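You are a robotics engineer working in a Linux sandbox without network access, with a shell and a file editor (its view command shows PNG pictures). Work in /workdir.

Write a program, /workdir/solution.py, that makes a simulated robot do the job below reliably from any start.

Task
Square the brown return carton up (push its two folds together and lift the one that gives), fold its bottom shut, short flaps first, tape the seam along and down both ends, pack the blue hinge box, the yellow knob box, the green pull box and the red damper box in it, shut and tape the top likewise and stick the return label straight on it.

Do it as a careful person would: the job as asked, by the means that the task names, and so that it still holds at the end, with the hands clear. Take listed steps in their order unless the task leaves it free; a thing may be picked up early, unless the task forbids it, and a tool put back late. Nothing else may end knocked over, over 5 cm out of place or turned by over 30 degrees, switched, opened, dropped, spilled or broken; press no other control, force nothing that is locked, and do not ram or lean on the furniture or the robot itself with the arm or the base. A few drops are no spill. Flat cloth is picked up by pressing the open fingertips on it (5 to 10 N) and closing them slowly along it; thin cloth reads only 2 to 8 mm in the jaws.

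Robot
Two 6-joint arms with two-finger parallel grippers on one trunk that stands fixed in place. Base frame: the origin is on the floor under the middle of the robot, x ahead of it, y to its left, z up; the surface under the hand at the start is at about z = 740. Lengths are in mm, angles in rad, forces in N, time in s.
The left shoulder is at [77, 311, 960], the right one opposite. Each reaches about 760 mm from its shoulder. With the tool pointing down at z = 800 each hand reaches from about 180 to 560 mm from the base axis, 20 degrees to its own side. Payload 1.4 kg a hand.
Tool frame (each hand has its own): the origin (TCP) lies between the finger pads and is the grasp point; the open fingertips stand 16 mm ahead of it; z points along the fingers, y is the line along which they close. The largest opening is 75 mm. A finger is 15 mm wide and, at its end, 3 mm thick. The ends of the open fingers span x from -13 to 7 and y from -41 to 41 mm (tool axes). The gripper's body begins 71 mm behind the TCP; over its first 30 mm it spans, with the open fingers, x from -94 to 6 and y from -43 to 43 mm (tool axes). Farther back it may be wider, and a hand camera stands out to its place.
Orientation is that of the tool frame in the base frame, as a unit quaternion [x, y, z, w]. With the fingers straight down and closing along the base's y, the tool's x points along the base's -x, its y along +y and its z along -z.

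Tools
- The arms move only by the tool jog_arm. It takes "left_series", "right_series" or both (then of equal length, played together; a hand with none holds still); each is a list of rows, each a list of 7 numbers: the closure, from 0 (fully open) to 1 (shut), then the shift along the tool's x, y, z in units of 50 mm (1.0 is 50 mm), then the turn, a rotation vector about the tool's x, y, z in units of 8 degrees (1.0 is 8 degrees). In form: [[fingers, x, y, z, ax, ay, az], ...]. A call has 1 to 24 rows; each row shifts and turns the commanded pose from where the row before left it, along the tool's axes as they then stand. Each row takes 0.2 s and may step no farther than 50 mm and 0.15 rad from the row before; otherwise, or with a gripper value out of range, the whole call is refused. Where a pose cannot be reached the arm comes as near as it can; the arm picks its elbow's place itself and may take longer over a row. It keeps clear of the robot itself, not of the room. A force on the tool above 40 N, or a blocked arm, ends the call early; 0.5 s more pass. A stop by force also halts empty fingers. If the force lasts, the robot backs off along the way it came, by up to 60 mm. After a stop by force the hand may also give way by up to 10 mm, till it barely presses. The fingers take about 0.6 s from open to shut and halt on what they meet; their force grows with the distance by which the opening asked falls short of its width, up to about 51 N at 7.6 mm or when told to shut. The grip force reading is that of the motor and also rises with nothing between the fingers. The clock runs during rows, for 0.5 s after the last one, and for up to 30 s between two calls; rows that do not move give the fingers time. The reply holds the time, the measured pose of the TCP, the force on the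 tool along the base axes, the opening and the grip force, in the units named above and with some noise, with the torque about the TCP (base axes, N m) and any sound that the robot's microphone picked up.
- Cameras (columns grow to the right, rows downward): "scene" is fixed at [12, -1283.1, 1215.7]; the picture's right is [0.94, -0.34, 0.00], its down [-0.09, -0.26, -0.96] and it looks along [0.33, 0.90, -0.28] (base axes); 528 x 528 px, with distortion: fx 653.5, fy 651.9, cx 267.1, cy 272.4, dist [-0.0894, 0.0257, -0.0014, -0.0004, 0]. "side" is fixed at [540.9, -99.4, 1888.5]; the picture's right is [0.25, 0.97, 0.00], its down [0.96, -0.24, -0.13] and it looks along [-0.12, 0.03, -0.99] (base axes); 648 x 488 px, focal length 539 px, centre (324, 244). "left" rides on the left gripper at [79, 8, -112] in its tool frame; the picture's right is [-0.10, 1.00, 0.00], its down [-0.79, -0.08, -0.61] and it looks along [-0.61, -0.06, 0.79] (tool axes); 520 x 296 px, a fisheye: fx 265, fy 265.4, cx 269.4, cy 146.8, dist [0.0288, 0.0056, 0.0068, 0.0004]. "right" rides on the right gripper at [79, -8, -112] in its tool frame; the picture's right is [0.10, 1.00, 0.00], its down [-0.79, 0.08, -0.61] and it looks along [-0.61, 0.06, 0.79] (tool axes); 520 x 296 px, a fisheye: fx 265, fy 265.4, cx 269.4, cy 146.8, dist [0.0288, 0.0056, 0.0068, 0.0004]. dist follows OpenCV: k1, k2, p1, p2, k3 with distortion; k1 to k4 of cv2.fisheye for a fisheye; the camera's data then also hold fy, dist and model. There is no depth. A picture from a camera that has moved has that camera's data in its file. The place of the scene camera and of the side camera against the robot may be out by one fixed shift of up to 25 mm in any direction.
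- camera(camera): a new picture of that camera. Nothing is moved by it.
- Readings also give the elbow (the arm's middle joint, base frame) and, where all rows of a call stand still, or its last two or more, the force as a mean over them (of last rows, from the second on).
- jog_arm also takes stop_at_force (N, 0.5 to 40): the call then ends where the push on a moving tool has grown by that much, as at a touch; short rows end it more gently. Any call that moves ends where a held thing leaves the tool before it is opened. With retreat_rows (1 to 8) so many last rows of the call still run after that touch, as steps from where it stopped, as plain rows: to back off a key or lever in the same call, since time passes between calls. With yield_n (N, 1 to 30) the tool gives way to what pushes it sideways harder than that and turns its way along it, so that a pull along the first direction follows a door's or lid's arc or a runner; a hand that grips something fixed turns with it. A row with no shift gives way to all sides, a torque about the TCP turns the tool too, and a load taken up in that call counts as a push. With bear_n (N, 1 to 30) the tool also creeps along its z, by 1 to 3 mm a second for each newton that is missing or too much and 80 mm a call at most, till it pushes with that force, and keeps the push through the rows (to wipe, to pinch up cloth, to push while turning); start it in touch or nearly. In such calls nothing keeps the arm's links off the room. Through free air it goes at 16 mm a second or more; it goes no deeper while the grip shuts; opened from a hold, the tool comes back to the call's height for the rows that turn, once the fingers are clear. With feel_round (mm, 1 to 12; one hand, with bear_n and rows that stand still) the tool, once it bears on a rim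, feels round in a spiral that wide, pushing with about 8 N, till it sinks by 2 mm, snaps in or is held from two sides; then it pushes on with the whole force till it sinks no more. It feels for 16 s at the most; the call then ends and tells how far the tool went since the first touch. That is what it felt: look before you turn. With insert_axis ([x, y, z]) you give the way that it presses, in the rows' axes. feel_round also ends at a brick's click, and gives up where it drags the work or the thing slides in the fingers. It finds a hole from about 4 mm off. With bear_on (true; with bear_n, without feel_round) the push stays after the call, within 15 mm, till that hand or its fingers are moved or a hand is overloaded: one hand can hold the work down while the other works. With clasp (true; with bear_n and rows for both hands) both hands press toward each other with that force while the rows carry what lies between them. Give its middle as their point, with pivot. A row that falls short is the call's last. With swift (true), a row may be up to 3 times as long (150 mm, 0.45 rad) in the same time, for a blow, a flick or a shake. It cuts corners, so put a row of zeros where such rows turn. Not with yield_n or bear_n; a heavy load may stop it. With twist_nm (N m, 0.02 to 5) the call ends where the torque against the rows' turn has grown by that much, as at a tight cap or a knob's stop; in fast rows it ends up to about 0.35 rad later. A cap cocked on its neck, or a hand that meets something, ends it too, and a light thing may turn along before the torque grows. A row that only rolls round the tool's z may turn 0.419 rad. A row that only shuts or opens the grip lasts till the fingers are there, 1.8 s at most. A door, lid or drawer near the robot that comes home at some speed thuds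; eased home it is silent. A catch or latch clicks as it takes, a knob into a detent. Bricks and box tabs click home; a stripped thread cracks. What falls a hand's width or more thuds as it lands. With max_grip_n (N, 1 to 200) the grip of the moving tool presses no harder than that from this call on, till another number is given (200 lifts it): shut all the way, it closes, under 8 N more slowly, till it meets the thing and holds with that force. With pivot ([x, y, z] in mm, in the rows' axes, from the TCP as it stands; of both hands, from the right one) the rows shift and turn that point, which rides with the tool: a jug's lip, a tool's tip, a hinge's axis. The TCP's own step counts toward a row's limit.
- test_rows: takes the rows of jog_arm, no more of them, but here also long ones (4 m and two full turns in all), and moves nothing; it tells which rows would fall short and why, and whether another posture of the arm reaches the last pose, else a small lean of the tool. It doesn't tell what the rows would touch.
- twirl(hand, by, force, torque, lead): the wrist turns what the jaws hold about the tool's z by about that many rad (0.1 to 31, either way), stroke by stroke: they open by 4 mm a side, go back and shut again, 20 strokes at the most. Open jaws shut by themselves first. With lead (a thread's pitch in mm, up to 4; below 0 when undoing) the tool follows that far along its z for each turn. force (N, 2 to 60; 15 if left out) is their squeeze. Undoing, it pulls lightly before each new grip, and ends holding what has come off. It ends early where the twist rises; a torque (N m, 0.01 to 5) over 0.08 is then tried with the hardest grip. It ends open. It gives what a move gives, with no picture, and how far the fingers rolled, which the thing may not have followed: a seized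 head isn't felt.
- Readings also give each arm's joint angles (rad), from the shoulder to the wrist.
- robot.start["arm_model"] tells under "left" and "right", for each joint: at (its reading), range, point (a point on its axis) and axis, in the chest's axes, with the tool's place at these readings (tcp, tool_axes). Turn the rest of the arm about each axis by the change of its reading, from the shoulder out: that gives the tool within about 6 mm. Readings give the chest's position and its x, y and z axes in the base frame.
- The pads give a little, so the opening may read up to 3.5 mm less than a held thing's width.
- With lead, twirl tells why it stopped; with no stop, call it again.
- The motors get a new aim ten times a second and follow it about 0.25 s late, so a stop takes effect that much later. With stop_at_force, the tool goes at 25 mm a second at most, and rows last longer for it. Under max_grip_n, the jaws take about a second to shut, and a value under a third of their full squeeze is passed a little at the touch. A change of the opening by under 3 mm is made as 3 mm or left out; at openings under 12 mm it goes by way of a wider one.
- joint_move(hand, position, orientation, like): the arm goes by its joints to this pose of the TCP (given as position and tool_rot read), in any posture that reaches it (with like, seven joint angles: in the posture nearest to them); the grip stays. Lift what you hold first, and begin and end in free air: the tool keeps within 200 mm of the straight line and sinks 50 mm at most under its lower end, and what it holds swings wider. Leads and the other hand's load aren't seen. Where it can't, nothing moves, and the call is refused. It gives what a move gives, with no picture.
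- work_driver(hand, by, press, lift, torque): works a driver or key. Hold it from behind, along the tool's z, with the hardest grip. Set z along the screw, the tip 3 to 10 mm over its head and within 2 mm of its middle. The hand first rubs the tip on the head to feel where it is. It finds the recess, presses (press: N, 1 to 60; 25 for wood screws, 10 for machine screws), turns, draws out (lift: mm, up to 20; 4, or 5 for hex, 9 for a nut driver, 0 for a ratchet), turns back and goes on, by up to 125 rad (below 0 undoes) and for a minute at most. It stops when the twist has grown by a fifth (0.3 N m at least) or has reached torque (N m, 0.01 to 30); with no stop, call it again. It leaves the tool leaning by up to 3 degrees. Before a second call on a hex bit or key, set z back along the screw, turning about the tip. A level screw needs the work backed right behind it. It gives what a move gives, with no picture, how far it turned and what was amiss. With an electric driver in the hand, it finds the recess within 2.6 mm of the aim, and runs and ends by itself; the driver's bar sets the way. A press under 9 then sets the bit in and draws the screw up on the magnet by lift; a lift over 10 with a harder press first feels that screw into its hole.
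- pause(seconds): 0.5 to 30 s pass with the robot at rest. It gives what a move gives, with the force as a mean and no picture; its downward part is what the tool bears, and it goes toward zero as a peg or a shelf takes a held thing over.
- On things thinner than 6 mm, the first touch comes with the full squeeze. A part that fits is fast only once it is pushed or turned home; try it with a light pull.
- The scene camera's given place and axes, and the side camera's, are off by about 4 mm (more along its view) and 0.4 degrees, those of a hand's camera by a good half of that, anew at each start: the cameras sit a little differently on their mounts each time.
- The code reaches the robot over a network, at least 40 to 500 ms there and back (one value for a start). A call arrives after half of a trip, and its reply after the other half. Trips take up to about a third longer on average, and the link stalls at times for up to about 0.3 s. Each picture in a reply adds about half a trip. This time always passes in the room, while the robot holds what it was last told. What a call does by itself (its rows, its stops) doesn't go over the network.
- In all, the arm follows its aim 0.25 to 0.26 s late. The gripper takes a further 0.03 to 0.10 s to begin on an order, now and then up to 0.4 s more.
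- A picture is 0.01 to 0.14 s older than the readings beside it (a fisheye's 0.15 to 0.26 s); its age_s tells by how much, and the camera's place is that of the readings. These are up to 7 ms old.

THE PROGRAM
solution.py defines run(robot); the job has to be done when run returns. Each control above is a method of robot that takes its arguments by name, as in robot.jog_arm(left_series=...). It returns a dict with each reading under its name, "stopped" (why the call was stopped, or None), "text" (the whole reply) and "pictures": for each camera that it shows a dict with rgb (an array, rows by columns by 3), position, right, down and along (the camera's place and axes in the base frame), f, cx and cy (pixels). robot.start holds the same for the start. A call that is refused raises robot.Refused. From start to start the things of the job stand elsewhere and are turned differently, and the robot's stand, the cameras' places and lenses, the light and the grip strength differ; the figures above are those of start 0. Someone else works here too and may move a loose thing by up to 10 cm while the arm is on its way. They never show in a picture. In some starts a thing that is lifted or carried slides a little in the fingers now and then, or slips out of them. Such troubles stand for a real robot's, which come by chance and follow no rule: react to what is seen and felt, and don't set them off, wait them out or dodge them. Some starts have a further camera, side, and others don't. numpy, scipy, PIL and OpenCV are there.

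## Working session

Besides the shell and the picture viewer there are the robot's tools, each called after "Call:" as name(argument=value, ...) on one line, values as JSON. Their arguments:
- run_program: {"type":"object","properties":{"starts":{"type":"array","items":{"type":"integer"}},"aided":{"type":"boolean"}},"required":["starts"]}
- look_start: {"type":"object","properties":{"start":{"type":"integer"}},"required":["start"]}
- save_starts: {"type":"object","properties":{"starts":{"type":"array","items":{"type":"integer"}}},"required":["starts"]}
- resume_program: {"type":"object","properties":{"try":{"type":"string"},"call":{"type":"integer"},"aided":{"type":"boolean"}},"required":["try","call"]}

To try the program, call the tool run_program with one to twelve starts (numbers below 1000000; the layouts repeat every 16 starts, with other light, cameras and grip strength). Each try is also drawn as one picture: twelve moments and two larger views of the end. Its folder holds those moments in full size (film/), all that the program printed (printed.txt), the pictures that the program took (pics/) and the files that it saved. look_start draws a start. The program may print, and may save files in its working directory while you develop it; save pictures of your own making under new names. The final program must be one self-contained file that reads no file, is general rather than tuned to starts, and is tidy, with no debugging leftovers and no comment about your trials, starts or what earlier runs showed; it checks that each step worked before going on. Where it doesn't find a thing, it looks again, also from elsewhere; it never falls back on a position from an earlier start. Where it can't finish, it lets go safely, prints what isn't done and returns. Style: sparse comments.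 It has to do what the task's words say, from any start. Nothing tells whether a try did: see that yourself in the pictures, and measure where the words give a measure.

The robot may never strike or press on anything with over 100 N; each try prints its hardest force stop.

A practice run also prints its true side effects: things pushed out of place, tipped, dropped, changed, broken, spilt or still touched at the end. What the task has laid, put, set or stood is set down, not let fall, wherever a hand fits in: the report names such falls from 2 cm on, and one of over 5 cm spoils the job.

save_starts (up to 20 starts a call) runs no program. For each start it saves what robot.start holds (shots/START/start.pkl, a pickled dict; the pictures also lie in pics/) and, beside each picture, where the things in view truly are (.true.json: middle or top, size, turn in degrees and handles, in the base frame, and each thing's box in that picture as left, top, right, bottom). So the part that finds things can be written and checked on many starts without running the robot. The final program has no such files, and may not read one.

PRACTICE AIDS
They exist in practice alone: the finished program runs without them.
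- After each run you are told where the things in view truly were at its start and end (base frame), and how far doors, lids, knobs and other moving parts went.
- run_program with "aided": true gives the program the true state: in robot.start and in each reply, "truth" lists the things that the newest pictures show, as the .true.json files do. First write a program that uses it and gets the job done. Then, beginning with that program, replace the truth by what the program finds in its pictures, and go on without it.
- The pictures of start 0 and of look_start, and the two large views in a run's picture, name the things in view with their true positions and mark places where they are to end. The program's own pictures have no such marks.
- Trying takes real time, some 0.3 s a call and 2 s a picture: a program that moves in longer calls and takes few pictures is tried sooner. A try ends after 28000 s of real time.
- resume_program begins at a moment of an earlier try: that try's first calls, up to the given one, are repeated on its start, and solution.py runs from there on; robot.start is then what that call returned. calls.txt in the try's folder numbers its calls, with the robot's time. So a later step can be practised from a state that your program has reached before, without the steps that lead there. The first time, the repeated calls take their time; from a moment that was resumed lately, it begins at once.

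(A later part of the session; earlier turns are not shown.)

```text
truly, at the start (base frame, mm): brown return carton middle [430.0, 133.0, 742.0], turned -94.0 degrees; blue hinge box middle [457.0, 318.0, 759.0], turned 5.0 degrees; brown return carton inside top [386.0, 137.0, 818.0], turned -94.0 degrees; yellow knob box middle [555.0, 435.0, 759.0], turned 135.0 degrees; green pull box middle [685.0, 58.0, 755.0], turned -119.0 degrees; red damper box middle [673.0, 280.0, 754.0], turned -76.0 degrees; return label middle [547.0, -405.0, 815.0], turned -90.0 degrees; brown return carton back bottom flap middle [330.0, -9.0, 751.0], turned to 0.0 degrees (shut 90.0, open 0.0); brown return carton right bottom flap middle [331.0, -45.0, 744.0], turned to -0.0 degrees (shut 90.0, open 0.0); brown return carton back wall middle [418.0, -16.0, 751.0], turned to 178.0 degrees (shut 90.0, open 0.0); brown return carton right wall middle [416.0, -51.0, 744.0], turned to 2.0 degrees (shut 90.0, open 0.0); brown return carton front bottom flap middle [341.0, 140.0, 742.0], turned to 0.0 degrees (shut 90.0, open 0.0); brown return carton right top flap middle [500.0, -58.0, 744.0], turned to -0.0 degrees (shut 90.0, open 0.0); brown return carton back top flap middle [507.0, -23.0, 751.0], turned to 0.0 degrees (shut 90.0, open 0.0); brown return carton left bottom flap middle [348.0, 175.0, 748.0], turned to 0.0 degrees (shut 90.0, open 0.0); brown return carton left wall middle [433.0, 168.0, 748.0], turned to 2.0 degrees (shut 90.0, open 0.0)
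truly, at the end (base frame, mm): brown return carton middle [520.0, 19.0, 792.0], turned -90.0 degrees; blue hinge box middle [478.0, 32.0, 766.0], turned -90.0 degrees; brown return carton inside top [443.0, 19.0, 748.0], turned -90.0 degrees; yellow knob box middle [488.0, 34.0, 804.0], turned -92.0 degrees; green pull box middle [410.0, 34.0, 762.0], turned 90.0 degrees; red damper box middle [414.0, 34.0, 791.0], turned 90.0 degrees; return label middle [411.0, 23.0, 845.0], turned -1.0 degrees; label feeder middle [573.0, -405.0, 777.0], turned -90.0 degrees; brown return carton left wall middle [443.0, 132.0, 792.0], turned to 90.9 degrees (shut 90.0, open 0.0); brown return carton left top flap middle [442.0, 94.0, 839.0], turned to 89.9 degrees (shut 90.0, open 0.0); red tape gun middle [540.0, -204.0, 769.0], turned 24.0 degrees; brown return carton right wall middle [443.0, -91.0, 792.0], turned to 90.9 degrees (shut 90.0, open 0.0)
truly, parts that move: brown return carton back bottom flap turns from 90 (shut) to 0 (open) degrees: 0 at the start, -10.6 to 90.5 on the way, 90 at the end; brown return carton right bottom flap turns from 90 (shut) to 0 (open) degrees: -0 at the start, -0 to 154 on the way, 89.7 at the end; brown return carton back wall turns from 90 (shut) to 0 (open) degrees: 178 at the start, 45 to 178 on the way, 89.1 at the end; brown return carton right wall turns from 90 (shut) to 0 (open) degrees: 2 at the start, 2 to 135 on the way, 90.9 at the end; brown return carton front bottom flap turns from 90 (shut) to 0 (open) degrees: 0 at the start, -1.2 to 90.6 on the way, 90 at the end; brown return carton right top flap turns from 90 (shut) to 0 (open) degrees: -0 at the start, -0 to 154.6 on the way, 93.8 at the end; brown return carton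 back top flap turns from 90 (shut) to 0 (open) degrees: 0 at the start, -1.2 to 90.4 on the way, 90.2 at the end; brown return carton left bottom flap turns from 90 (shut) to 0 (open) degrees: 0 at the start, 0 to 154.3 on the way, 89.7 at the end
The carton is packed, taped and labelled.

start 141: the program ran to its end; ended at 2524 s after 1298 calls; force stops 1, the hardest at 40 N; side effects: none; picture: runs/137_start141/film.png
truly, at the start (base frame, mm): brown return carton middle [371.0, 115.0, 742.0], turned -94.0 degrees; blue hinge box middle [349.0, 321.0, 759.0], turned 55.0 degrees; brown return carton inside top [326.0, 119.0, 818.0], turned -94.0 degrees; yellow knob box middle [324.0, 516.0, 759.0], turned -161.0 degrees; green pull box middle [555.0, 361.0, 755.0], turned 11.0 degrees; red damper box middle [472.0, 525.0, 754.0], turned 67.0 degrees; return label middle [551.0, -436.0, 815.0], turned -65.0 degrees; brown return carton back bottom flap middle [271.0, -27.0, 751.0], turned to 0.0 degrees (shut 90.0, open 0.0); brown return carton right bottom flap middle [272.0, -63.0, 744.0], turned to -0.0 degrees (shut 90.0, open 0.0); brown return carton back wall middle [359.0, -34.0, 751.0], turned to 178.0 degrees (shut 90.0, open 0.0); brown return carton right wall middle [357.0, -69.0, 744.0], turned to 2.0 degrees (shut 90.0, open 0.0); brown return carton front bottom flap middle [282.0, 122.0, 742.0], turned to 0.0 degrees (shut 90.0, open 0.0); brown return carton left bottom flap middle [289.0, 157.0, 748.0], turned to 0.0 degrees (shut 90.0, open 0.0); brown return carton back top flap middle [448.0, -41.0, 751.0], turned to 0.0 degrees (shut 90.0, open 0.0); brown return carton left wall middle [373.0, 150.0,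 748.0], turned to 2.0 degrees (shut 90.0, open 0.0); brown return carton right top flap middle [441.0, -76.0, 744.0], turned to -0.0 degrees (shut 90.0, open 0.0)
truly, at the end (base frame, mm): brown return carton middle [507.0, 41.0, 792.0], turned -82.0 degrees; blue hinge box middle [448.0, 52.0, 766.0], turned -72.0 degrees; brown return carton inside top [431.0, 31.0, 748.0], turned -82.0 degrees; yellow knob box middle [475.0, 56.0, 804.0], turned 99.0 degrees; green pull box middle [385.0, 44.0, 767.0], turned -81.0 degrees; red damper box middle [472.0, 525.0, 754.0], turned 67.0 degrees; return label middle [551.0, -436.0, 815.0], turned -65.0 degrees; label feeder middle [575.0, -425.0, 777.0], turned -65.0 degrees; brown return carton left top flap middle [415.0, 144.0, 877.0], turned to -0.5 degrees (shut 90.0, open 0.0); red tape gun middle [498.0, -268.0, 769.0], turned -4.0 degrees; brown return carton left wall middle [415.0, 144.0, 792.0], turned to 91.6 degrees (shut 90.0, open 0.0); brown return carton right top flap middle [445.0, -79.0, 877.0], turned to -1.4 degrees (shut 90.0, open 0.0); brown return carton left bottom flap middle [419.0, 106.0, 746.0], turned to 89.9 degrees (shut 90.0, open 0.0)
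truly, parts that move: brown return carton back bottom flap turns from 90 (shut) to 0 (open) degrees: 0 at the start, -10.2 to 90.5 on the way, 90.2 at the end; brown return carton right bottom flap turns from 90 (shut) to 0 (open) degrees: -0 at the start, -0 to 154.1 on the way, 89.9 at the end; brown return carton back wall turns from 90 (shut) to 0 (open) degrees: 178 at the start, 45.8 to 178 on the way, 88.4 at the end; brown return carton right wall turns from 90 (shut) to 0 (open) degrees: 2 at the start, 2 to 134.2 on the way, 91.6 at the end; brown return carton front bottom flap turns from 90 (shut) to 0 (open) degrees: 0 at the start, -0.7 to 90.6 on the way, 90.2 at the end; brown return carton left bottom flap turns from 90 (shut) to 0 (open) degrees: 0 at the start, -0.1 to 154.3 on the way, 89.9 at the end; brown return carton back top flap turns from 90 (shut) to 0 (open) degrees: 0 at the start, -3 to 3.5 on the way, -1.3 at the end; brown return carton left wall turns from 90 (shut) to 0 (open) degrees: 2 at the start, 2 to 134.2 on the way, 91.6 at the end
Stopped: the green is not to be seen. Not done: pack the green box, pack the red box, fold the top short flaps, fold the top long flaps, tape the top, slide the carton aside, put the tape gun back, stick the label on, take the hands away.

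start 142: the program ran to its end; ended at 2319 s after 1296 calls; force stops 0; side effects: none; picture: runs/137_start142/film.png
truly, at the start (base frame, mm): brown return carton middle [460.0, 101.0, 742.0], turned -102.0 degrees; blue hinge box middle [371.0, 365.0, 759.0], turned -2.0 degrees; brown return carton inside top [416.0, 110.0, 818.0], turned -102.0 degrees; yellow knob box middle [491.0, 294.0, 759.0], turned 118.0 degrees; green pull box middle [617.0, 329.0, 755.0], turned -30.0 degrees; red damper box middle [679.0, 219.0, 754.0], turned 100.0 degrees; return label middle [680.0, -436.0, 815.0], turned -89.0 degrees; brown return carton back bottom flap middle [342.0, -27.0, 751.0], turned to 0.0 degrees (shut 90.0, open 0.0); brown return carton left bottom flap middle [384.0, 153.0, 748.0], turned to 0.0 degrees (shut 90.0, open 0.0); brown return carton back wall middle [429.0, -45.0, 751.0], turned to 178.0 degrees (shut 90.0, open 0.0); brown return carton front bottom flap middle [373.0, 120.0, 742.0], turned to 0.0 degrees (shut 90.0, open 0.0); brown return carton left wall middle [467.0, 136.0, 748.0], turned to 2.0 degrees (shut 90.0, open 0.0); brown return carton back top flap middle [516.0, -64.0, 751.0], turned to 0.0 degrees (shut 90.0, open 0.0); brown return carton left top flap middle [550.0, 118.0, 748.0], turned to 0.0 degrees (shut 90.0, open 0.0); brown return carton front top flap middle [547.0, 83.0, 742.0], turned to 0.0 degrees (shut 90.0, open 0.0); red tape gun middle [517.0, -265.0, 769.0], turned 4.0 degrees
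truly, at the end (base frame, mm): brown return carton middle [518.0, -22.0, 792.0], turned -90.0 degrees; blue hinge box middle [477.0, -9.0, 765.0], turned -90.0 degrees; brown return carton inside top [441.0, -22.0, 748.0], turned -90.0 degrees; yellow knob box middle [491.0, -18.0, 802.0], turned -90.0 degrees; green pull box middle [410.0, -10.0, 762.0], turned -89.0 degrees; red damper box middle [412.0, -8.0, 791.0], turned -90.0 degrees; return label middle [407.0, -20.0, 845.0], turned 0.0 degrees; red tape gun middle [516.0, -267.0, 769.0], turned 3.0 degrees; brown return carton right wall middle [442.0, -134.0, 792.0], turned to 89.8 degrees (shut 90.0, open 0.0); brown return carton right top flap middle [441.0, -96.0, 837.0], turned to 93.6 degrees (shut 90.0, open 0.0); brown return carton left wall middle [441.0, 90.0, 792.0], turned to 89.8 degrees (shut 90.0, open 0.0)
truly, parts that move: brown return carton back bottom flap turns from 90 (shut) to 0 (open) degrees: 0 at the start, -10.6 to 90.6 on the way, 90 at the end; brown return carton left bottom flap turns from 90 (shut) to 0 (open) degrees: 0 at the start, 0 to 153.6 on the way, 89.7 at the end; brown return carton back wall turns from 90 (shut) to 0 (open) degrees: 178 at the start, 47.8 to 178 on the way, 90.2 at the end; brown return carton front bottom flap turns from 90 (shut) to 0 (open) degrees: 0 at the start, -0.9 to 90.7 on the way, 90 at the end; brown return carton left wall turns from 90 (shut) to 0 (open) degrees: 2 at the start, 2 to 132.2 on the way, 89.8 at the end; brown return carton back top flap turns from 90 (shut) to 0 (open) degrees: 0 at the start, -2 to 90.4 on the way, 90.2 at the end; brown return carton left top flap turns from 90 (shut) to 0 (open) degrees: 0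 at the start, -3.4 to 100.8 on the way, 89.9 at the end; brown return carton front top flap turns from 90 (shut) to 0 (open) degrees: 0 at the start, -7.9 to 90.4 on the way, 90.2 at the end
The carton is packed, taped and labelled.

start 143: the program ran to its end; ended at 2853 s after 1725 calls; force stops 0; side effects: none; picture: runs/137_start143/film.png
truly, at the start (base frame, mm): blue hinge box middle [363.0, 513.0, 759.0], turned -101.0 degrees; brown return carton inside top [395.0, 160.0, 818.0], turned -90.0 degrees; yellow knob box middle [456.0, 558.0, 759.0], turned 101.0 degrees; green pull box middle [642.0, 350.0, 755.0], turned -172.0 degrees; red damper box middle [511.0, 418.0, 754.0], turned 86.0 degrees; return label middle [525.0, -355.0, 815.0], turned -90.0 degrees; brown return carton back bottom flap middle [351.0, 10.0, 751.0], turned to 0.0 degrees (shut 90.0, open 0.0); brown return carton right bottom flap middle [355.0, -25.0, 744.0], turned to -0.0 degrees (shut 90.0, open 0.0); brown return carton back wall middle [440.0, 10.0, 751.0], turned to 178.0 degrees (shut 90.0, open 0.0); brown return carton front bottom flap middle [351.0, 160.0, 742.0], turned to 0.0 degrees (shut 90.0, open 0.0); brown return carton right wall middle [440.0, -25.0, 744.0], turned to 2.0 degrees (shut 90.0, open 0.0); brown return carton left bottom flap middle [355.0, 195.0, 748.0], turned to 0.0 degrees (shut 90.0, open 0.0); brown return carton left wall middle [440.0, 195.0, 748.0], turned to 2.0 degrees (shut 90.0, open 0.0); brown return carton back top flap middle [529.0, 10.0, 751.0], turned to 0.0 degrees (shut 90.0, open 0.0); brown return carton front top flap middle [529.0, 160.0, 742.0], turned to 0.0 degrees (shut 90.0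, open 0.0); red tape gun middle [474.0, -206.0, 769.0], turned 10.0 degrees
truly, at the end (base frame, mm): brown return carton middle [523.0, 45.0, 792.0], turned -89.0 degrees; blue hinge box middle [481.0, 57.0, 766.0], turned 91.0 degrees; brown return carton inside top [447.0, 44.0, 748.0], turned -89.0 degrees; yellow knob box middle [496.0, 59.0, 804.0], turned 91.0 degrees; green pull box middle [411.0, 55.0, 762.0], turned 92.0 degrees; red damper box middle [417.0, 58.0, 791.0], turned -88.0 degrees; return label middle [414.0, 43.0, 845.0], turned 0.0 degrees; label feeder middle [551.0, -355.0, 777.0], turned -90.0 degrees; red tape gun middle [475.0, -204.0, 769.0], turned 11.0 degrees; brown return carton left wall middle [444.0, 155.0, 792.0], turned to 89.3 degrees (shut 90.0, open 0.0); brown return carton left top flap middle [446.0, 117.0, 839.0], turned to 89.9 degrees (shut 90.0, open 0.0); brown return carton left bottom flap middle [446.0, 117.0, 745.0], turned to 89.7 degrees (shut 90.0, open 0.0)
truly, parts that move: brown return carton back bottom flap turns from 90 (shut) to 0 (open) degrees: 0 at the start, -9.5 to 90.6 on the way, 90 at the end; brown return carton right bottom flap turns from 90 (shut) to 0 (open) degrees: -0 at the start, -0 to 153.6 on the way, 89.7 at the end; brown return carton back wall turns from 90 (shut) to 0 (open) degrees: 178 at the start, 46.8 to 178 on the way, 90.7 at the end; brown return carton front bottom flap turns from 90 (shut) to 0 (open) degrees: 0 at the start, -1 to 90.7 on the way, 90 at the end; brown return carton right wall turns from 90 (shut) to 0 (open) degrees: 2 at the start, 2 to 133.2 on the way, 89.3 at the end; brown return carton left bottom flap turns from 90 (shut) to 0 (open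) degrees: 0 at the start, 0 to 154.1 on the way, 89.7 at the end; brown return carton left wall turns from 90 (shut) to 0 (open) degrees: 2 at the start, 2 to 133.2 on the way, 89.3 at the end; brown return carton back top flap turns from 90 (shut) to 0 (open) degrees: 0 at the start, -0.8 to 90.5 on the way, 90.2 at the end
The carton is packed, taped and labelled.

start 144: the program ran to its end; ended at 2357 s after 1461 calls; force stops 0; side effects: none; picture: runs/137_start144/film.png
truly, at the start (base frame, mm): brown return carton middle [417.0, -74.0, 742.0], turned -14.0 degrees; blue hinge box middle [365.0, 320.0, 759.0], turned 141.0 degrees; brown return carton inside top [406.0, -117.0, 818.0], turned -14.0 degrees; yellow knob box middle [632.0, 295.0, 759.0], turned -140.0 degrees; green pull box middle [611.0, 143.0, 755.0], turned -161.0 degrees; red damper box middle [434.0, 185.0, 754.0], turned -39.0 degrees; return label middle [471.0, -536.0, 815.0], turned -78.0 degrees; brown return carton left bottom flap middle [362.0, -148.0, 748.0], turned to 0.0 degrees (shut 90.0, open 0.0); brown return carton left top flap middle [404.0, 17.0, 748.0], turned to 0.0 degrees (shut 90.0, open 0.0); brown return carton front bottom flap middle [395.0, -160.0, 742.0], turned to 0.0 degrees (shut 90.0, open 0.0); brown return carton left wall middle [383.0, -66.0, 748.0], turned to 2.0 degrees (shut 90.0, open 0.0); brown return carton front top flap middle [439.0, 12.0, 742.0], turned to 0.0 degrees (shut 90.0, open 0.0); red tape gun middle [468.0, -315.0, 769.0], turned -12.0 degrees; brown return carton back bottom flap middle [540.0, -197.0, 751.0], turned to 0.0 degrees (shut 90.0, open 0.0); brown return carton back wall middle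 [562.0, -111.0, 751.0], turned to 178.0 degrees (shut 90.0, open 0.0); brown return carton back top flap middle [584.0, -25.0, 751.0], turned to 0.0 degrees (shut 90.0, open 0.0)
truly, at the end (base frame, mm): brown return carton middle [517.0, -21.0, 792.0], turned -90.0 degrees; blue hinge box middle [478.0, -7.0, 766.0], turned 90.0 degrees; brown return carton inside top [440.0, -21.0, 748.0], turned -90.0 degrees; yellow knob box middle [490.0, 0.0, 804.0], turned 90.0 degrees; green pull box middle [407.0, -5.0, 762.0], turned 90.0 degrees; red damper box middle [409.0, -5.0, 791.0], turned -91.0 degrees; return label middle [471.0, -536.0, 815.0], turned -78.0 degrees; label feeder middle [496.0, -530.0, 777.0], turned -78.0 degrees; red tape gun middle [336.0, -135.0, 789.0], turned -53.0 degrees; brown return carton right wall middle [439.0, -130.0, 792.0], turned to 91.5 degrees (shut 90.0, open 0.0); brown return carton right top flap middle [440.0, -92.0, 837.0], turned to 93.4 degrees (shut 90.0, open 0.0); brown return carton left wall middle [441.0, 93.0, 792.0], turned to 91.5 degrees (shut 90.0, open 0.0)
truly, parts that move: brown return carton left bottom flap turns from 90 (shut) to 0 (open) degrees: 0 at the start, 0 to 154.4 on the way, 89.7 at the end; brown return carton left top flap turns from 90 (shut) to 0 (open) degrees: 0 at the start, -2.3 to 101 on the way, 90 at the end; brown return carton front bottom flap turns from 90 (shut) to 0 (open) degrees: 0 at the start, -1.3 to 90.6 on the way, 90 at the end; brown return carton left wall turns from 90 (shut) to 0 (open) degrees: 2 at the start, 2 to 134.7 on the way, 91.5 at the end; brown return carton front top flap turns from 90 (shut) to 0 (open) degrees: 0 at the start, -9 to 90.4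 on the way, 90.3 at the end; brown return carton back bottom flap turns from 90 (shut) to 0 (open) degrees: 0 at the start, -9.9 to 90.5 on the way, 90 at the end; brown return carton back wall turns from 90 (shut) to 0 (open) degrees: 178 at the start, 45.3 to 178 on the way, 88.5 at the end; brown return carton back top flap turns from 90 (shut) to 0 (open) degrees: 0 at the start, -1.3 to 90.4 on the way, 90.2 at the end
Stopped: the gun is not to be seen. Not done: put the tape gun back, stick the label on, take the hands away.

start 145: the program ran to its end; ended at 2140 s after 1304 calls; force stops 0; side effects: none; picture: runs/137_start145/film.png
truly, at the start (base frame, mm): blue hinge box middle [502.0, 345.0, 759.0], turned 64.0 degrees; brown return carton inside top [464.0, 156.0, 818.0], turned -93.0 degrees; yellow knob box middle [750.0, 413.0, 759.0], turned 97.0 degrees; green pull box middle [523.0, 512.0, 755.0], turned -48.0 degrees; red damper box middle [682.0, 186.0, 754.0], turned 134.0 degrees; return label middle [572.0, -398.0, 815.0], turned -61.0 degrees; brown return carton back bottom flap middle [413.0, 9.0, 751.0], turned to 0.0 degrees (shut 90.0, open 0.0); brown return carton right bottom flap middle [416.0, -27.0, 744.0], turned to -0.0 degrees (shut 90.0, open 0.0); brown return carton front bottom flap middle [420.0, 158.0, 742.0], turned to 0.0 degrees (shut 90.0, open 0.0); brown return carton back wall middle [502.0, 5.0, 751.0], turned to 178.0 degrees (shut 90.0, open 0.0); brown return carton right wall middle [501.0, -31.0, 744.0], turned to 2.0 degrees (shut 90.0, open 0.0); brown return carton left bottom flap middle [425.0, 193.0, 748.0], turned to 0.0 degrees (shut 90.0, open 0.0); brown return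 carton left wall middle [510.0, 189.0, 748.0], turned to 2.0 degrees (shut 90.0, open 0.0); brown return carton back top flap middle [591.0, 1.0, 751.0], turned to 0.0 degrees (shut 90.0, open 0.0); brown return carton right top flap middle [585.0, -34.0, 744.0], turned to -0.0 degrees (shut 90.0, open 0.0); brown return carton front top flap middle [597.0, 150.0, 742.0], turned to 0.0 degrees (shut 90.0, open 0.0)
truly, at the end (base frame, mm): brown return carton middle [507.0, -24.0, 792.0], turned -90.0 degrees; blue hinge box middle [468.0, -11.0, 766.0], turned -92.0 degrees; brown return carton inside top [431.0, -24.0, 748.0], turned -90.0 degrees; yellow knob box middle [473.0, -8.0, 804.0], turned 89.0 degrees; green pull box middle [395.0, -9.0, 762.0], turned 89.0 degrees; red damper box middle [398.0, -9.0, 791.0], turned 90.0 degrees; return label middle [396.0, -21.0, 845.0], turned -2.0 degrees; label feeder middle [595.0, -386.0, 777.0], turned -61.0 degrees; brown return carton right wall middle [429.0, -134.0, 792.0], turned to 91.0 degrees (shut 90.0, open 0.0); brown return carton right top flap middle [431.0, -96.0, 837.0], turned to 94.0 degrees (shut 90.0, open 0.0); brown return carton left wall middle [431.0, 90.0, 792.0], turned to 91.0 degrees (shut 90.0, open 0.0)
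truly, parts that move: brown return carton back bottom flap turns from 90 (shut) to 0 (open) degrees: 0 at the start, -10.3 to 90.6 on the way, 90 at the end; brown return carton right bottom flap turns from 90 (shut) to 0 (open) degrees: -0 at the start, -0 to 154.2 on the way, 89.7 at the end; brown return carton front bottom flap turns from 90 (shut) to 0 (open) degrees: 0 at the start, -1 to 90.7 on the way, 90 at the end; brown return carton back wall turns from 90 (shut) to 0 (open) degrees: 178 at the start, 45 to 178 on the way, 89 at the end; brown return carton right wall turns from 90 (shut) to 0 (open) degrees: 2 at the start, 2 to 135 on the way, 91 at the end; brown return carton left bottom flap turns from 90 (shut) to 0 (open) degrees: 0 at the start, 0 to 154.6 on the way, 89.7 at the end; brown return carton left wall turns from 90 (shut) to 0 (open) degrees: 2 at the start, 2 to 135 on the way, 91 at the end; brown return carton back top flap turns from 90 (shut) to 0 (open) degrees: 0 at the start, -1.5 to 90.5 on the way, 90.2 at the end
The carton is packed, taped and labelled.

start 146: the program ran to its end; ended at 2410 s after 1297 calls; force stops 0; side effects: none; picture: runs/137_start146/film.png
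truly, at the start (base frame, mm): brown return carton middle [481.0, 154.0, 742.0], turned -81.0 degrees; blue hinge box middle [693.0, 468.0, 759.0], turned -124.0 degrees; brown return carton inside top [437.0, 148.0, 818.0], turned -81.0 degrees; yellow knob box middle [566.0, 566.0, 759.0], turned 174.0 degrees; green pull box middle [677.0, 343.0, 755.0], turned -7.0 degrees; red damper box middle [432.0, 487.0, 754.0], turned 161.0 degrees; return label middle [706.0, -369.0, 815.0], turned -103.0 degrees; brown return carton back bottom flap middle [416.0, -7.0, 751.0], turned to 0.0 degrees (shut 90.0, open 0.0); brown return carton right bottom flap middle [425.0, -41.0, 744.0], turned to -0.0 degrees (shut 90.0, open 0.0); brown return carton front bottom flap middle [393.0, 141.0, 742.0], turned to 0.0 degrees (shut 90.0, open 0.0); brown return carton back wall middle [503.0, 6.0, 751.0], turned to 178.0 degrees (shut 90.0, open 0.0); brown return carton left bottom flap middle [391.0, 176.0, 748.0], turned to 0.0 degrees (shut 90.0, open 0.0); brown return carton right wall middle [509.0, -29.0, 744.0], turned to 2.0 degrees (shut 90.0, open 0.0); brown return carton left wall middle [475.0, 189.0, 748.0], turned to 2.0 degrees (shut 90.0, open 0.0); brown return carton back top flap middle [591.0, 20.0, 751.0], turned to 0.0 degrees (shut 90.0, open 0.0); brown return carton right top flap middle [593.0, -16.0, 744.0], turned to -0.0 degrees (shut 90.0, open 0.0)
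truly, at the end (base frame, mm): brown return carton middle [510.0, -26.0, 792.0], turned -92.0 degrees; blue hinge box middle [471.0, -10.0, 765.0], turned 88.0 degrees; brown return carton inside top [434.0, -23.0, 748.0], turned -92.0 degrees; yellow knob box middle [477.0, -9.0, 803.0], turned 87.0 degrees; green pull box middle [399.0, -1.0, 762.0], turned -92.0 degrees; red damper box middle [402.0, -4.0, 791.0], turned 88.0 degrees; return label middle [400.0, -20.0, 845.0], turned -2.0 degrees; brown return carton right wall middle [430.0, -133.0, 792.0], turned to 91.5 degrees (shut 90.0, open 0.0); brown return carton right top flap middle [432.0, -95.0, 837.0], turned to 93.4 degrees (shut 90.0, open 0.0); brown return carton left wall middle [437.0, 90.0, 792.0], turned to 91.5 degrees (shut 90.0, open 0.0)
truly, parts that move: brown return carton back bottom flap turns from 90 (shut) to 0 (open) degrees: 0 at the start, -9.2 to 90.5 on the way, 90 at the end; brown return carton right bottom flap turns from 90 (shut) to 0 (open) degrees: -0 at the start, -0.1 to 154.1 on the way, 89.7 at the end; brown return carton front bottom flap turns from 90 (shut) to 0 (open) degrees: 0 at the start, -1.1 to 90.7 on the way, 90 at the end; brown return carton back wall turns from 90 (shut) to 0 (open) degrees: 178 at the start, 45 to 178 on the way, 88.5 at the end; brown return carton left bottom flap turns from 90 (shut) to 0 (open) degrees: 0 at the start, 0 to 154.3 on the way, 89.7 at the end; brown return carton right wall turns from 90 (shut) to 0 (open) degrees: 2 at the start, 2 to 135 on the way, 91.5 at the end; brown return carton left wall turns from 90 (shut) to 0 (open) degrees: 2 at the start, 2 to 135 on the way, 91.5 at the end; brown return carton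 back top flap turns from 90 (shut) to 0 (open) degrees: 0 at the start, -2.5 to 90.5 on the way, 90.2 at the end
The carton is packed, taped and labelled.

start 147: the program ran to its end; ended at 1179 s after 674 calls; force stops 0; side effects: rc gun on the floor; picture: runs/137_start147/film.png
truly, at the start (base frame, mm): blue hinge box middle [374.0, 375.0, 759.0], turned 23.0 degrees; brown return carton inside top [445.0, 210.0, 818.0], turned -90.0 degrees; yellow knob box middle [459.0, 564.0, 759.0], turned 80.0 degrees; green pull box middle [540.0, 372.0, 755.0], turned -173.0 degrees; red damper box middle [612.0, 566.0, 754.0], turned 46.0 degrees; return label middle [575.0, -305.0, 815.0], turned -90.0 degrees; brown return carton back bottom flap middle [401.0, 60.0, 751.0], turned to 0.0 degrees (shut 90.0, open 0.0); brown return carton right bottom flap middle [405.0, 25.0, 744.0], turned to -0.0 degrees (shut 90.0, open 0.0); brown return carton back wall middle [490.0, 60.0, 751.0], turned to 178.0 degrees (shut 90.0, open 0.0); brown return carton front bottom flap middle [401.0, 210.0, 742.0], turned to 0.0 degrees (shut 90.0, open 0.0); brown return carton left bottom flap middle [405.0, 245.0, 748.0], turned to 0.0 degrees (shut 90.0, open 0.0); brown return carton left wall middle [490.0, 245.0, 748.0], turned to 2.0 degrees (shut 90.0, open 0.0); brown return carton back top flap middle [579.0, 60.0, 751.0], turned to 0.0 degrees (shut 90.0, open 0.0); red tape gun middle [524.0, -156.0, 769.0], turned 10.0 degrees; brown return carton front top flap middle [579.0, 210.0, 742.0], turned to 0.0 degrees (shut 90.0, open 0.0); brown return carton left top flap middle [575.0, 245.0, 748.0], turned to 0.0 degrees (shut 90.0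, open 0.0)
truly, at the end (base frame, mm): brown return carton middle [372.0, -96.0, 866.0], turned -85.0 degrees; blue hinge box middle [374.0, 375.0, 759.0], turned 23.0 degrees; brown return carton inside top [448.0, -89.0, 911.0], turned -85.0 degrees; yellow knob box middle [459.0, 564.0, 759.0], turned 80.0 degrees; green pull box middle [540.0, 372.0, 755.0], turned -173.0 degrees; red damper box middle [612.0, 566.0, 754.0], turned 46.0 degrees; return label middle [575.0, -305.0, 815.0], turned -90.0 degrees; brown return carton right wall middle [459.0, -201.0, 866.0], turned to 89.4 degrees (shut 90.0, open 0.0); brown return carton right bottom flap middle [456.0, -163.0, 911.0], turned to 93.9 degrees (shut 90.0, open 0.0); brown return carton right top flap middle [459.0, -200.0, 782.0], turned to 1.3 degrees (shut 90.0, open 0.0); brown return carton front bottom flap middle [403.0, -93.0, 940.0], turned to 53.5 degrees (shut 90.0, open 0.0); label feeder middle [601.0, -305.0, 777.0], turned -90.0 degrees; brown return carton front top flap middle [372.0, -96.0, 778.0], turned to 0.2 degrees (shut 90.0, open 0.0); brown return carton back bottom flap middle [495.0, -86.0, 940.0], turned to 53.4 degrees (shut 90.0, open 0.0)
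truly, parts that move: brown return carton back bottom flap turns from 90 (shut) to 0 (open) degrees: 0 at the start, -9.5 to 90.6 on the way, 53.4 at the end; brown return carton right bottom flap turns from 90 (shut) to 0 (open) degrees: -0 at the start, -0 to 154.4 on the way, 93.9 at the end; brown return carton back wall turns from 90 (shut) to 0 (open) degrees: 178 at the start, 45 to 178 on the way, 90.6 at the end; brown return carton front bottom flap turns from 90 (shut) to 0 (open) degrees: 0 at the start, -1.1 to 90.7 on the way, 53.5 at the end; brown return carton left bottom flap turns from 90 (shut) to 0 (open) degrees: 0 at the start, 0 to 154.7 on the way, 93.9 at the end; brown return carton left wall turns from 90 (shut) to 0 (open) degrees: 2 at the start, 2 to 135 on the way, 89.4 at the end; brown return carton back top flap turns from 90 (shut) to 0 (open) degrees: 0 at the start, -2.1 to 2.5 on the way, 1.4 at the end; brown return carton front top flap turns from 90 (shut) to 0 (open) degrees: 0 at the start, -1.3 to 7.3 on the way, 0.2 at the end
Stopped: the gun is not to be seen. Not done: tape the bottom, lay the boxes ready, tip the carton over, stand it on its bottom, pack the blue box, pack the yellow box, pack the green box, pack the red box, fold the top short flaps, fold the top long flaps, tape the top, slide the carton aside, put the tape gun back, stick the label on, take the hands away.

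start 148: the program ran to its end; ended at 2105 s after 1272 calls; force stops 0; side effects: none; picture: runs/137_start148/film.png
truly, at the start (base frame, mm): brown return carton middle [378.0, 206.0, 742.0], turned -94.0 degrees; blue hinge box middle [480.0, 389.0, 759.0], turned -168.0 degrees; brown return carton inside top [334.0, 209.0, 818.0], turned -94.0 degrees; yellow knob box middle [427.0, 554.0, 759.0], turned 103.0 degrees; green pull box middle [358.0, 419.0, 755.0], turned -71.0 degrees; red damper box middle [560.0, 535.0, 754.0], turned -128.0 degrees; return label middle [431.0, -327.0, 815.0], turned -81.0 degrees; brown return carton back bottom flap middle [280.0, 62.0, 751.0], turned to 0.0 degrees (shut 90.0, open 0.0); brown return carton right bottom flap middle [281.0, 27.0, 744.0], turned to -0.0 degrees (shut 90.0, open 0.0); brown return carton back wall middle [369.0, 56.0, 751.0], turned to 178.0 degrees (shut 90.0, open 0.0); brown return carton right wall middle [366.0, 21.0, 744.0], turned to 2.0 degrees (shut 90.0, open 0.0); brown return carton right top flap middle [451.0, 16.0, 744.0], turned to -0.0 degrees (shut 90.0, open 0.0); brown return carton back top flap middle [457.0, 51.0, 751.0], turned to 0.0 degrees (shut 90.0, open 0.0); brown return carton front bottom flap middle [290.0, 212.0, 742.0], turned to 0.0 degrees (shut 90.0, open 0.0); brown return carton left bottom flap middle [296.0, 247.0, 748.0], turned to 0.0 degrees (shut 90.0, open 0.0); red tape gun middle [481.0, -124.0, 769.0], turned 8.0 degrees
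truly, at the end (base frame, mm): blue hinge box middle [472.0, 131.0, 765.0], turned 90.0 degrees; brown return carton inside top [437.0, 116.0, 748.0], turned -89.0 degrees; yellow knob box middle [484.0, 130.0, 803.0], turned -90.0 degrees; green pull box middle [403.0, 136.0, 762.0], turned 92.0 degrees; red damper box middle [405.0, 136.0, 791.0], turned 91.0 degrees; return label middle [401.0, 116.0, 845.0], turned 1.0 degrees; label feeder middle [456.0, -323.0, 777.0], turned -81.0 degrees; brown return carton left wall middle [435.0, 230.0, 792.0], turned to 91.6 degrees (shut 90.0, open 0.0); brown return carton left top flap middle [435.0, 192.0, 839.0], turned to 89.9 degrees (shut 90.0, open 0.0); brown return carton back top flap middle [399.0, 120.0, 843.0], turned to 90.2 degrees (shut 90.0, open 0.0); brown return carton left bottom flap middle [435.0, 192.0, 745.0], turned to 89.7 degrees (shut 90.0, open 0.0); brown return carton back wall middle [360.0, 119.0, 792.0], turned to 88.4 degrees (shut 90.0, open 0.0); brown return carton front top flap middle [476.0, 116.0, 843.0], turned to 90.2 degrees (shut 90.0, open 0.0); brown return carton back bottom flap middle [399.0, 120.0, 742.0], turned to 90.0 degrees (shut 90.0, open 0.0)
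truly, parts that move: brown return carton back bottom flap turns from 90 (shut) to 0 (open) degrees: 0 at the start, -8.8 to 90.5 on the way, 90 at the end; brown return carton right bottom flap turns from 90 (shut) to 0 (open) degrees: -0 at the start, -0.1 to 153.9 on the way, 89.7 at the end; brown return carton back wall turns from 90 (shut) to 0 (open) degrees: 178 at the start, 46.1 to 178 on the way, 88.4 at the end; brown return carton right wall turns from 90 (shut) to 0 (open) degrees: 2 at the start, 2 to 133.9 on the way, 91.6 at the end; brown return carton right top flap turns from 90 (shut) to 0 (open) degrees: -0 at the start, -1.1 to 153.8 on the way, 93.4 at the end; brown return carton back top flap turns from 90 (shut) to 0 (open) degrees: 0 at the start, -1.4 to 90.5 on the way, 90.2 at the end; brown return carton front bottom flap turns from 90 (shut) to 0 (open) degrees: 0 at the start, -0.8 to 90.5 on the way, 90 at the end; brown return carton left bottom flap turns from 90 (shut) to 0 (open) degrees: 0 at the start, 0 to 154 on the way, 89.7 at the end
The carton is packed, taped and labelled.
```

```bash
cd /workdir; for s in 141 144 147; do echo == $s; cat runs/137_start$s/printed.txt | cut -c1-400 | tail; ls runs/137_start$s runs/137_start$s/film | tr '\n' ' '; echo; done; wc -l src/*.py
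```

```text
== 141
Stopped: the green is not to be seen. Not done: pack the green box, pack the red box, fold the top short flaps, fold the top long flaps, tape the top, slide the carton aside, put the tape gun back, stick the label on, take the hands away.
runs/137_start141: calls.txt film film.png pics printed.txt solution.py  runs/137_start141/film: 00_0s.png 01_48s.png 02_109s.png 03_212s.png 04_340s.png 05_554s.png 06_855s.png 07_1057s.png 08_1313s.png 09_1619s.png 10_2104s.png 11_2524s.png 
== 144
Stopped: the gun is not to be seen. Not done: put the tape gun back, stick the label on, take the hands away.
runs/137_start144: calls.txt film film.png pics printed.txt solution.py  runs/137_start144/film: 00_0s.png 01_52s.png 02_102s.png 03_218s.png 04_345s.png 05_531s.png 06_796s.png 07_980s.png 08_1212s.png 09_1573s.png 10_1934s.png 11_2357s.png 
== 147
Stopped: the gun is not to be seen. Not done: tape the bottom, lay the boxes ready, tip the carton over, stand it on its bottom, pack the blue box, pack the yellow box, pack the green box, pack the red box, fold the top short flaps, fold the top long flaps, tape the top, slide the carton aside, put the tape gun back, stick the label on, take the hands away.
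runs/137_start147: calls.txt film film.png pics printed.txt solution.py  runs/137_start147/film: 00_0s.png 01_36s.png 02_77s.png 03_104s.png 04_188s.png 05_271s.png 06_402s.png 07_560s.png 08_772s.png 09_905s.png 10_1059s.png 11_1179s.png 
   176 src/a_geom.py
   171 src/b_arm.py
   195 src/c_rig.py
   270 src/d_sight.py
   107 src/e_things.py
   325 src/g_eyes.py
   393 src/h_job.py
   260 src/i_tape.py
   205 src/j_pack.py
   113 src/k_label.py
    85 src/m_work.py
  2300 total
```

```bash
cd /workdir && cat src/m_work.py; cat src/i_tape.py
```

```text
    # the whole job

    def steps(self):
        """Each step's name, its work and, unless the work checks itself, a test of the result."""
        def closing(end, height):
            return [(f'fold the {end} short flaps', lambda: self.fold_short(height), lambda: self.shorts.min() > 35),
                    (f'fold the {end} long flaps', lambda: self.fold_long(height), lambda: self.longs.min() > 45),
                    (f'tape the {end}', lambda: self.tape(height),
                     lambda: self.stance == Stance(height, *SHUT) and self.tape_shown(height) > .75)]

        return [('find the things', self.survey),
                ('lay the tape gun ready', self.park_gun),
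                ('square the carton', lambda: self.handle(self.left, 'carton', self.square), lambda: self.stance and abs(self.shear) < 15),
                ('stand it bottom up', self.stand_bottom_up, lambda: not self.stance.lying),
                *closing('bottom', LEGS),
                ('lay the boxes ready', lambda: self.make_room(PACK_SPOT.block((-100, -130, 0), (100, 170, 1)), True)),
                ('tip the carton over', self.tip_over, lambda: self.stance.lying),
                ('stand it on its bottom', lambda: self.stand_up(BASE, PACK_SPOT), lambda: not self.stance.lying),
                *[(f'pack the {name} box', partial(self.pack, name)) for name in SLOTS],
                *closing('top', BASE),
                ('slide the carton aside', self.last_stand),
                ('put the tape gun back', self.return_gun, self.gun_is_back),
                ('stick the label on', self.stick_label),
                ('take the hands away', lambda: self.rest(*self.arms))]

    def let_go(self):
        """Sets down what the hands hold and draws them clear."""
        for arm in self.arms:
            with suppress(Trouble):
                if arm.adrift:
                    arm.rebase()
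                    self.resync(arm)
                if not arm.weight or arm.opening < 3:
                    arm.hold()
                    self.grip(arm, min(arm.closure, max(1 - (arm.opening + 15) / OPENING, 0)))
                ways = [arm.aim.push(NONE).back(back).by(up * Z) for back, up in ((50, 15), (25, 45), (0, 70))]
                self.go(arm, choose(ways, lambda aim: self.ease(arm, [aim], None, ['carton'], None), 10, -20, 'to draw back'), step=12)
        if self.right.weight:
            with suppress(Trouble):
                self.travel(self.left, ALOFT)
        for arm in self.arms:
            with suppress(Trouble):
                if arm.weight:
                    self.put_back()
        for arm in self.arms[::-1]:
            with suppress(Trouble):
                self.rest(arm)

    def attempt(self, work, done=None):
        for _ in range(4):
            reason = 'the result does not hold'
            try:
                work()
                if done is None:
                    return
            except (Trouble, ValueError, IndexError) as trouble:
                self.note('TROUBLE', trouble, [f.name for f in __import__('traceback').extract_tb(trouble.__traceback__)][1:7])
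                reason = trouble
                self.let_go()
                if self.stance:
                    self.find_carton(self.stance)
            if done and done():
                return
            self.note('AGAIN', reason)
        raise Trouble(reason)

    def work(self):
        steps = self.steps()
        for i, (_, *step) in enumerate(steps):
            try:
                self.attempt(*step)
            except Exception as trouble:
                print(f'Stopped: {trouble}. Not done: {", ".join(step[0] for step in steps[i:])}.')
                self.stance = None
                with suppress(Trouble):
                    if self.gun_home and norm(self.places['gun'].p - self.gun_home.p) > 20:
                        self.attempt(self.return_gun)
                self.let_go()
                return
        print('The carton is packed, taped and labelled.')


def run(robot):
    Job(robot).work()
    # the tape gun

    def gun_ease(self, grip, *guns):
        return self.ease(self.right, [grip.on(gun).by(z * Z) for gun in guns for z in (0, 90)], .2, ['gun'], tips=False)

    def seize_gun(self, aim, force=200):
        right = self.right
        self.go(right, aim, step=15)
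        self.settle(right)
        self.grip(right, 1, force)
        self.st('gun', right)
        if abs(right.opening - 22) > 5:
            raise Miss('the gun was missed')
        del self.room['gun']

    def overturn_gun(self, gun):
        """Lets the upturned gun swing loosely from its tail and lays it down on its other side."""
        right, angles = self.right, (0, *range(2, 83, 8), 90)

        def arc(spot, to_nose, low, high, drag):
            return [right.tipped(Aim(spot(153 - 283 * cos(a) + drag * a, -17, 283 * sin(a) + 22 * cos(a) - 29 + 28 * (a == 90)),
                                     down(spot.yaw + 180 * to_nose, np.interp(a, (0, 82), (low, high)))), a / 8) for a in angles]

        def ease(aims):
            return min(self.ease(right, aims, .2, ['gun'], tips=False), self.freedom(right, aims[0]) + 10)

        options = [(to_nose, low, high + 20 * (not to_nose), drag)
                   for to_nose, low, high, drag in product((True, False), range(-10, 51, 10), (0, 10, 20), (-.3, -1.5))]
        to_nose, _, high, _ = option = choose(options, lambda option: ease(arc(gun, *option)), 10, -5, 'to lift the gun')
        up, lean = arc(gun, *option), high + (20 if to_nose else -20)
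        below, blocks = -up[-1].R[2], self.blocks('gun') + self.room['robot']

        def rate(option):
            aims = arc(option[0], not to_nose, option[1], lean, .3)
            nose = aims[-1].point + aims[-1].R @ below * 250
            return min(ease(aims), self.inside_table(nose) - 25, *[distance(nose, block) - 45 for block in blocks])

        spots = [place(x, y, GUN_HEIGHT, yaw) for x, y, yaw in product(range(280, 640, 30), range(-550, -200, 30), range(0, 360, 15))]
        spots = [spot for spot in sorted(spots, key=lambda spot: norm(spot.p - self.gun_park.p)) if self.gun_room(spot) > 10]
        spot, low = choose(product(spots, (0, 20)), rate, 15, -10, 'to turn the gun over')
        back = arc(spot, not to_nose, low, lean, .3)[::-1]
        self.note('overturn', option, I(spot.p), spot.yaw, low)

        def lay():
            self.travel(right, back[0], pace=.4)
            self.st('across', right); self.tell('red tape gun')
            self.grip(right, 1, 15)
            right.hold(GUN_WEIGHT - .5)
            self.go(right, *back[1:], step=10)
            self.st('back', right); self.tell('red tape gun')
            right.hold()
            self.grip(right, .2)
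            self.go(right, back[-1].by(80 * Z), step=25)
            self.enter('gun', spot)

        self.travel(right, up[0].by(80 * Z), .2)
        self.seize_gun(up[0], 15)
        right.hold(GUN_WEIGHT - .5)
        self.put_back = lay
        self.go(right, *up[1:], step=12)
        self.grip(right, 1)
        self.st('up', right); self.tell('red tape gun')
        right.hold(GUN_WEIGHT, 125 * below, [(*way * below, 55) for way in (100, 170, 235)])
        lay()

    def lift_gun(self, grip, gun):
        right, aim = self.right, grip.on(gun)
        self.travel(right, aim.by(80 * Z), .2)
        self.check_stayed('gun', right)
        self.seize_gun(aim)
        hub = self.hub()
        right.hold(*grip.load)
        self.put_back = partial(self.lay_gun, grip, gun)
        self.go(right, aim.by(90 * Z), step=12)
        return hub

    def take_gun(self, grip):
        """Lifts the gun; one that has come to lie awkwardly is first laid as it should."""
        for _ in range(3):
            gun = self.find('gun', self.right)
            if np.linalg.det(gun.R) < 0:
                self.overturn_gun(gun)
            elif self.gun_ease(grip, gun) > -12:
                return self.lift_gun(grip, gun)
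            else:
                other = choose([GunGrip(-66, lean, to_nose) for lean in range(0, 51, 10) for to_nose in (False, True)],
                               lambda other: self.gun_ease(other, gun, self.gun_park), 12, -12, 'to take the gun')
                self.lift_gun(other, gun)
                self.lay_gun(other, self.gun_park)
        raise Trouble('the gun does not come to lie as it should')

    def hub(self):
        """Where the right camera sees the red hub of the held gun."""
        tone = self.look(self.right).tone[:100]
        return tone[..., 1] - tone[..., 2] > .4

    def lay_gun(self, grip, gun):
        right = self.right
        aim = grip.on(gun)
        self.travel(right, aim.by(90 * Z), pace=.7)
        self.go(right, aim.by(12 * Z), step=20)
        self.go(right, aim.by(-2 * Z), step=4)
        right.hold()
        self.go(right, aim)
        self.grip(right, .2)
        self.go(right, aim.by(80 * Z), step=25)
        self.enter('gun', gun)

    def move_gun(self, gun):
        def work():
            self.take_gun(self.carry_grip)
            self.lay_gun(self.carry_grip, gun)
        self.handle(self.right, 'gun', work)

    def gun_room(self, gun, keep=()):
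        """How freely the gun would lie there."""
        balls = gun(GUN_BALLS[:, :3])
        return min(min((distance(balls, b) - GUN_BALLS[:, 3]).min() for b in [*self.blocks('gun'), *keep]),
                   (self.inside_table(balls) + (30, 20, 10, 0, -10, -40, 0, 30, 60, 60)).min())

    def park_gun(self):
        """Lays the gun down turned, clear of the work, so that it can be taken with the camera toward its nose."""
        right = self.right
        self.gun_home = self.gun_home or self.places['gun']
        self.carry_grip = grip = choose([GunGrip(-66, lean, False) for lean in (10, 20, 30)],
                                        lambda g: self.gun_ease(g, self.gun_home), 12, -10, 'to take the gun')
        self.tape_spot = choose(TAPE_SPOTS, lambda spot: distance(spot(0, -END - 20, 60), self.room['feeder'][0]), 45, 0, 'to tape')
        keep = [self.tape_spot.block((-105, -135, 0), (150, 260, 200))]

        def rate(gun):
            room = self.gun_room(gun, keep)
            aims = [g.on(gun).by(z * Z) for g in (grip, TAPING) for z in (0, 90)]
            return room - 100 if room < 0 else min(room, self.ease(right, aims, .2, ['gun', 'table']))

        spots = sorted(product(range(200, 560, 10), range(-640, -200, 20), (*range(-140, -20, 10), *range(40, 130, 10))),
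                       key=lambda s: norm(vec(*s) - (330, -400, -80)))
        self.gun_park = choose((place(x, y, GUN_HEIGHT, yaw) for x, y, yaw in spots), rate, 18, 2, 'to lay the gun aside')
        self.note('park', self.gun_park.p, self.gun_park.yaw)
        self.move_gun(self.gun_park)

    def roll(self, top, *rows, hold=None):
        """Rolls through rows of y, z, steepness, facing and force; the left hand may hold against it. Tells where it ends."""
        paths = {self.right: [TAPING.rolling(top, *row) for row in ramp(*rows, step=(9, 7, 3, 30, 2.5))]}
        if hold:
            paths[self.left] = [hold.push(hold.force - .5 * aim.force) for aim in paths[self.right]]
        self.follow(paths, free=True)
        self.note('roller', I(top.local(self.right.pose(TAPING.roller))), I(rows[-1]), self.right.pull, self.left.pull)
        return top.local(self.right.pose(TAPING.roller))

    def stand_for_tape(self, height):
        """At the left end the right arm is at full stretch and close to the trunk, so the carton's place matters."""
        def rate(spot, yaws=(-1.5, 1.5)):
            tops = [place(*spot(0, 0, height + CARD), spot.yaw + yaw) for yaw in yaws]
            return self.ease(self.right, [TAPING.rolling(top, END + 5, z, 5) for top in tops for z in (0, -LEG)], 1, ['carton'])

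        spots = [place(*(self.tape_spot.p + (x, y, 0)), self.tape_spot.yaw + yaw)
                 for y, x, yaw in product((0, -8), (4, 10, 16, 22), (1, 2, 3))]
        goal = choose(spots, rate, 9, -np.inf, 'to tape')
        self.note('tape spot', I(goal.p), goal.yaw, round(rate(goal)), round(rate(self.carton, [0])))
        self.stand_at(goal, height, 1.3, lambda spot: rate(spot, [0]) > min(rate(goal), 9) - 4)

    def start_tape(self, height):
        """Takes the gun and holds the flaps shut."""
        left, right = self.arms
        self.stand_for_tape(height)
        rim = self.rim(height)

        def raise_gun():
            hub = self.take_gun(TAPING)
            self.travel(right, TAPING.rolling(rim, -220, 200 - height, 70), pace=.7)
            change = (hub ^ self.hub()).sum() / (hub.sum() + 1)
            self.note('hub', hub.sum(), round(change, 2))
            if change > .2:
                self.put_back()
                raise Miss('the gun slid in the fingers')

        self.handle(right, 'gun', raise_gun)

        def flatten(z, force=0):
            return Aim(rim(0, 10, z), rim.R @ down(-90, 45), vec(4, 0, 16), -force * Z)

        self.travel(left, flatten(80), .25)
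        self.go(left, flatten(40), flatten(25, 8), step=8)
        left.closure = .5
        self.go(left, flatten(CARD, 14), flatten(CARD, 18), step=6)
        self.st('flattened', left); self.tell('red tape gun')
        if self.miss(left)[2] < -14:
            self.go(left, flatten(CARD), flatten(80), step=10)
            self.put_back()
            self.fold_long(height)
            raise Trouble('the flaps do not go down')
        self.carton_stands(self.carton, height, CARD)
        top = Place(rim(0, 0, CARD), rim.R)
        self.travel(right, TAPING.rolling(top, -END - 25, -LEG + 30, 80), pace=.7)
        return top

    def first_leg(self, top):
        """Rolls up the right end and hops round the corner in one stroke, since the arm is at its softest there."""
        right, y = self.right, 23 - HALF_L
        self.roll(top, (-END - 25, -LEG + 30, 80, -90, 0), (-END - 10, -LEG, 80, -90, 0), (-END - 3, -LEG, 80, -90, 0))
        stroke = [TAPING.rolling(top, *row) for row in ramp(
            (-END, -LEG, 80, -90, 0), (-END, -LEG, 80, -90, 6.5), (-END, -17, 80, -90, 6.5), (-END, -6, 80, -90, 1),
            (-END, 18, 80, -90, 0), (y, 18, 78, 0, 0), (y, 12, 78, 0, 6), step=(12, 8.5, 3, 90, 2.2))]
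        self.play({right: [aim.push(aim.force + right.pull) for aim in stroke]})
        self.note('stroke', len(stroke), I(top.local(right.pose(TAPING.roller)))); self.tell()
        if self.roll(top, (y, 12, 78, 0, 6), (y, 12, 78, 0, 9))[2] < -8:
            raise Trouble('the roller slipped off the corner')
        self.roll(top, (y, 12, 78, 0, 9), (-70, 12, 70, 0, 12))

    def tape_seam(self, top):
        left = self.left
        self.go(left, left.aim.push(NONE), left.aim.push(NONE).by(top.R @ vec(0, 60, 40)))
        self.travel(left, ALOFT, 1)
        self.roll(top, (-70, 12, 70, 0, 12), (20, 12, 55, 0, 11), (HALF_L - 8, 12, 30, 0, 10), (HALF_L - 5, 12, 28, 0, 0),
                  (END, 14, 20, 45, 0), (END + 5, 0, 15, 90, 0))

    def end_tape(self, top):
        """Tapes down the left end while the left hand holds the carton, and cuts."""
        left, right = self.arms

        def way(steep):
            return [TAPING.rolling(top, END, z, steep) for z in (-20, -LEG)]

        low = choose(range(0, 26, 5), lambda steep: self.ease(right, way(steep), skip=['carton']), 3, -8, 'to end the tape')
        self.roll(top, (END + 5, 0, 15, 90, 0), (END + 5, -20, low, 90, 0))
        holds = [Aim(top(18, y, 0), down(yaw, 32, -12), vec(3, 2, 16)) for y, yaw in product((10, -10), (-20, -5))]
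        hold = choose(holds, lambda a: self.ease(left, [a, a.by(30 * Z)], 1, ['carton'], way(low)), 35, 10, 'to hold the carton')
        self.note('hold', top.local(hold.point), I(hold.R[:, 2] * 100))
        self.travel(left, hold.by(35 * Z))
        self.go(left, hold.by(3 * Z), step=12)
        self.follow({left: [hold.push(-force * Z) for force in (3, 7, 11, 11)]}, free=True)
        self.st('hold', left); self.tell('red tape gun'); self.call('camera', camera='scene')
        self.roll(top, (END + 5, -20, low, 90, 0), (END, -20, low, 90, 1), (END, -22, low, 90, 7),
                  (END, -LEG, low, 90, 7), (END, -LEG, low, 90, 0), hold=hold.push(-11 * Z))
        self.st('hold', left); self.tell('red tape gun'); self.call('camera', camera='scene')
        self.go(left, hold, hold.by(35 * Z))
        self.travel(left, ALOFT)

    def cut_tape(self, top):
        self.go(self.right, TAPING.rolling(top, END + 6, -LEG, 30), TAPING.rolling(top, END + 25, -LEG + 10, 55),
                TAPING.rolling(top, END + 90, 30, 55), step=15, swing=5)

    def tape(self, height):
        top = self.start_tape(height)
        self.first_leg(top)
        self.tape_seam(top)
        self.end_tape(top)
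        self.cut_tape(top)
        self.handle(self.right, 'gun', lambda: 'gun' in self.room or self.lay_gun(TAPING, self.gun_park))
        self.find_carton(Stance(height, *SHUT))

    def return_gun(self):
        if (distance(self.gun_home(GUN_BALLS[:, :3]), self.room['carton'][0]) - GUN_BALLS[:, 3]).min() < 0:
            raise Trouble('the carton stands in the gun\'s place')
        self.move_gun(self.gun_home)

    def gun_is_back(self):
        gun, home = self.find('gun', self.right), self.gun_home
        return norm(gun.p - home.p) < 22 and np.diag(home.R.T @ gun.R).min() > cos(15)
```

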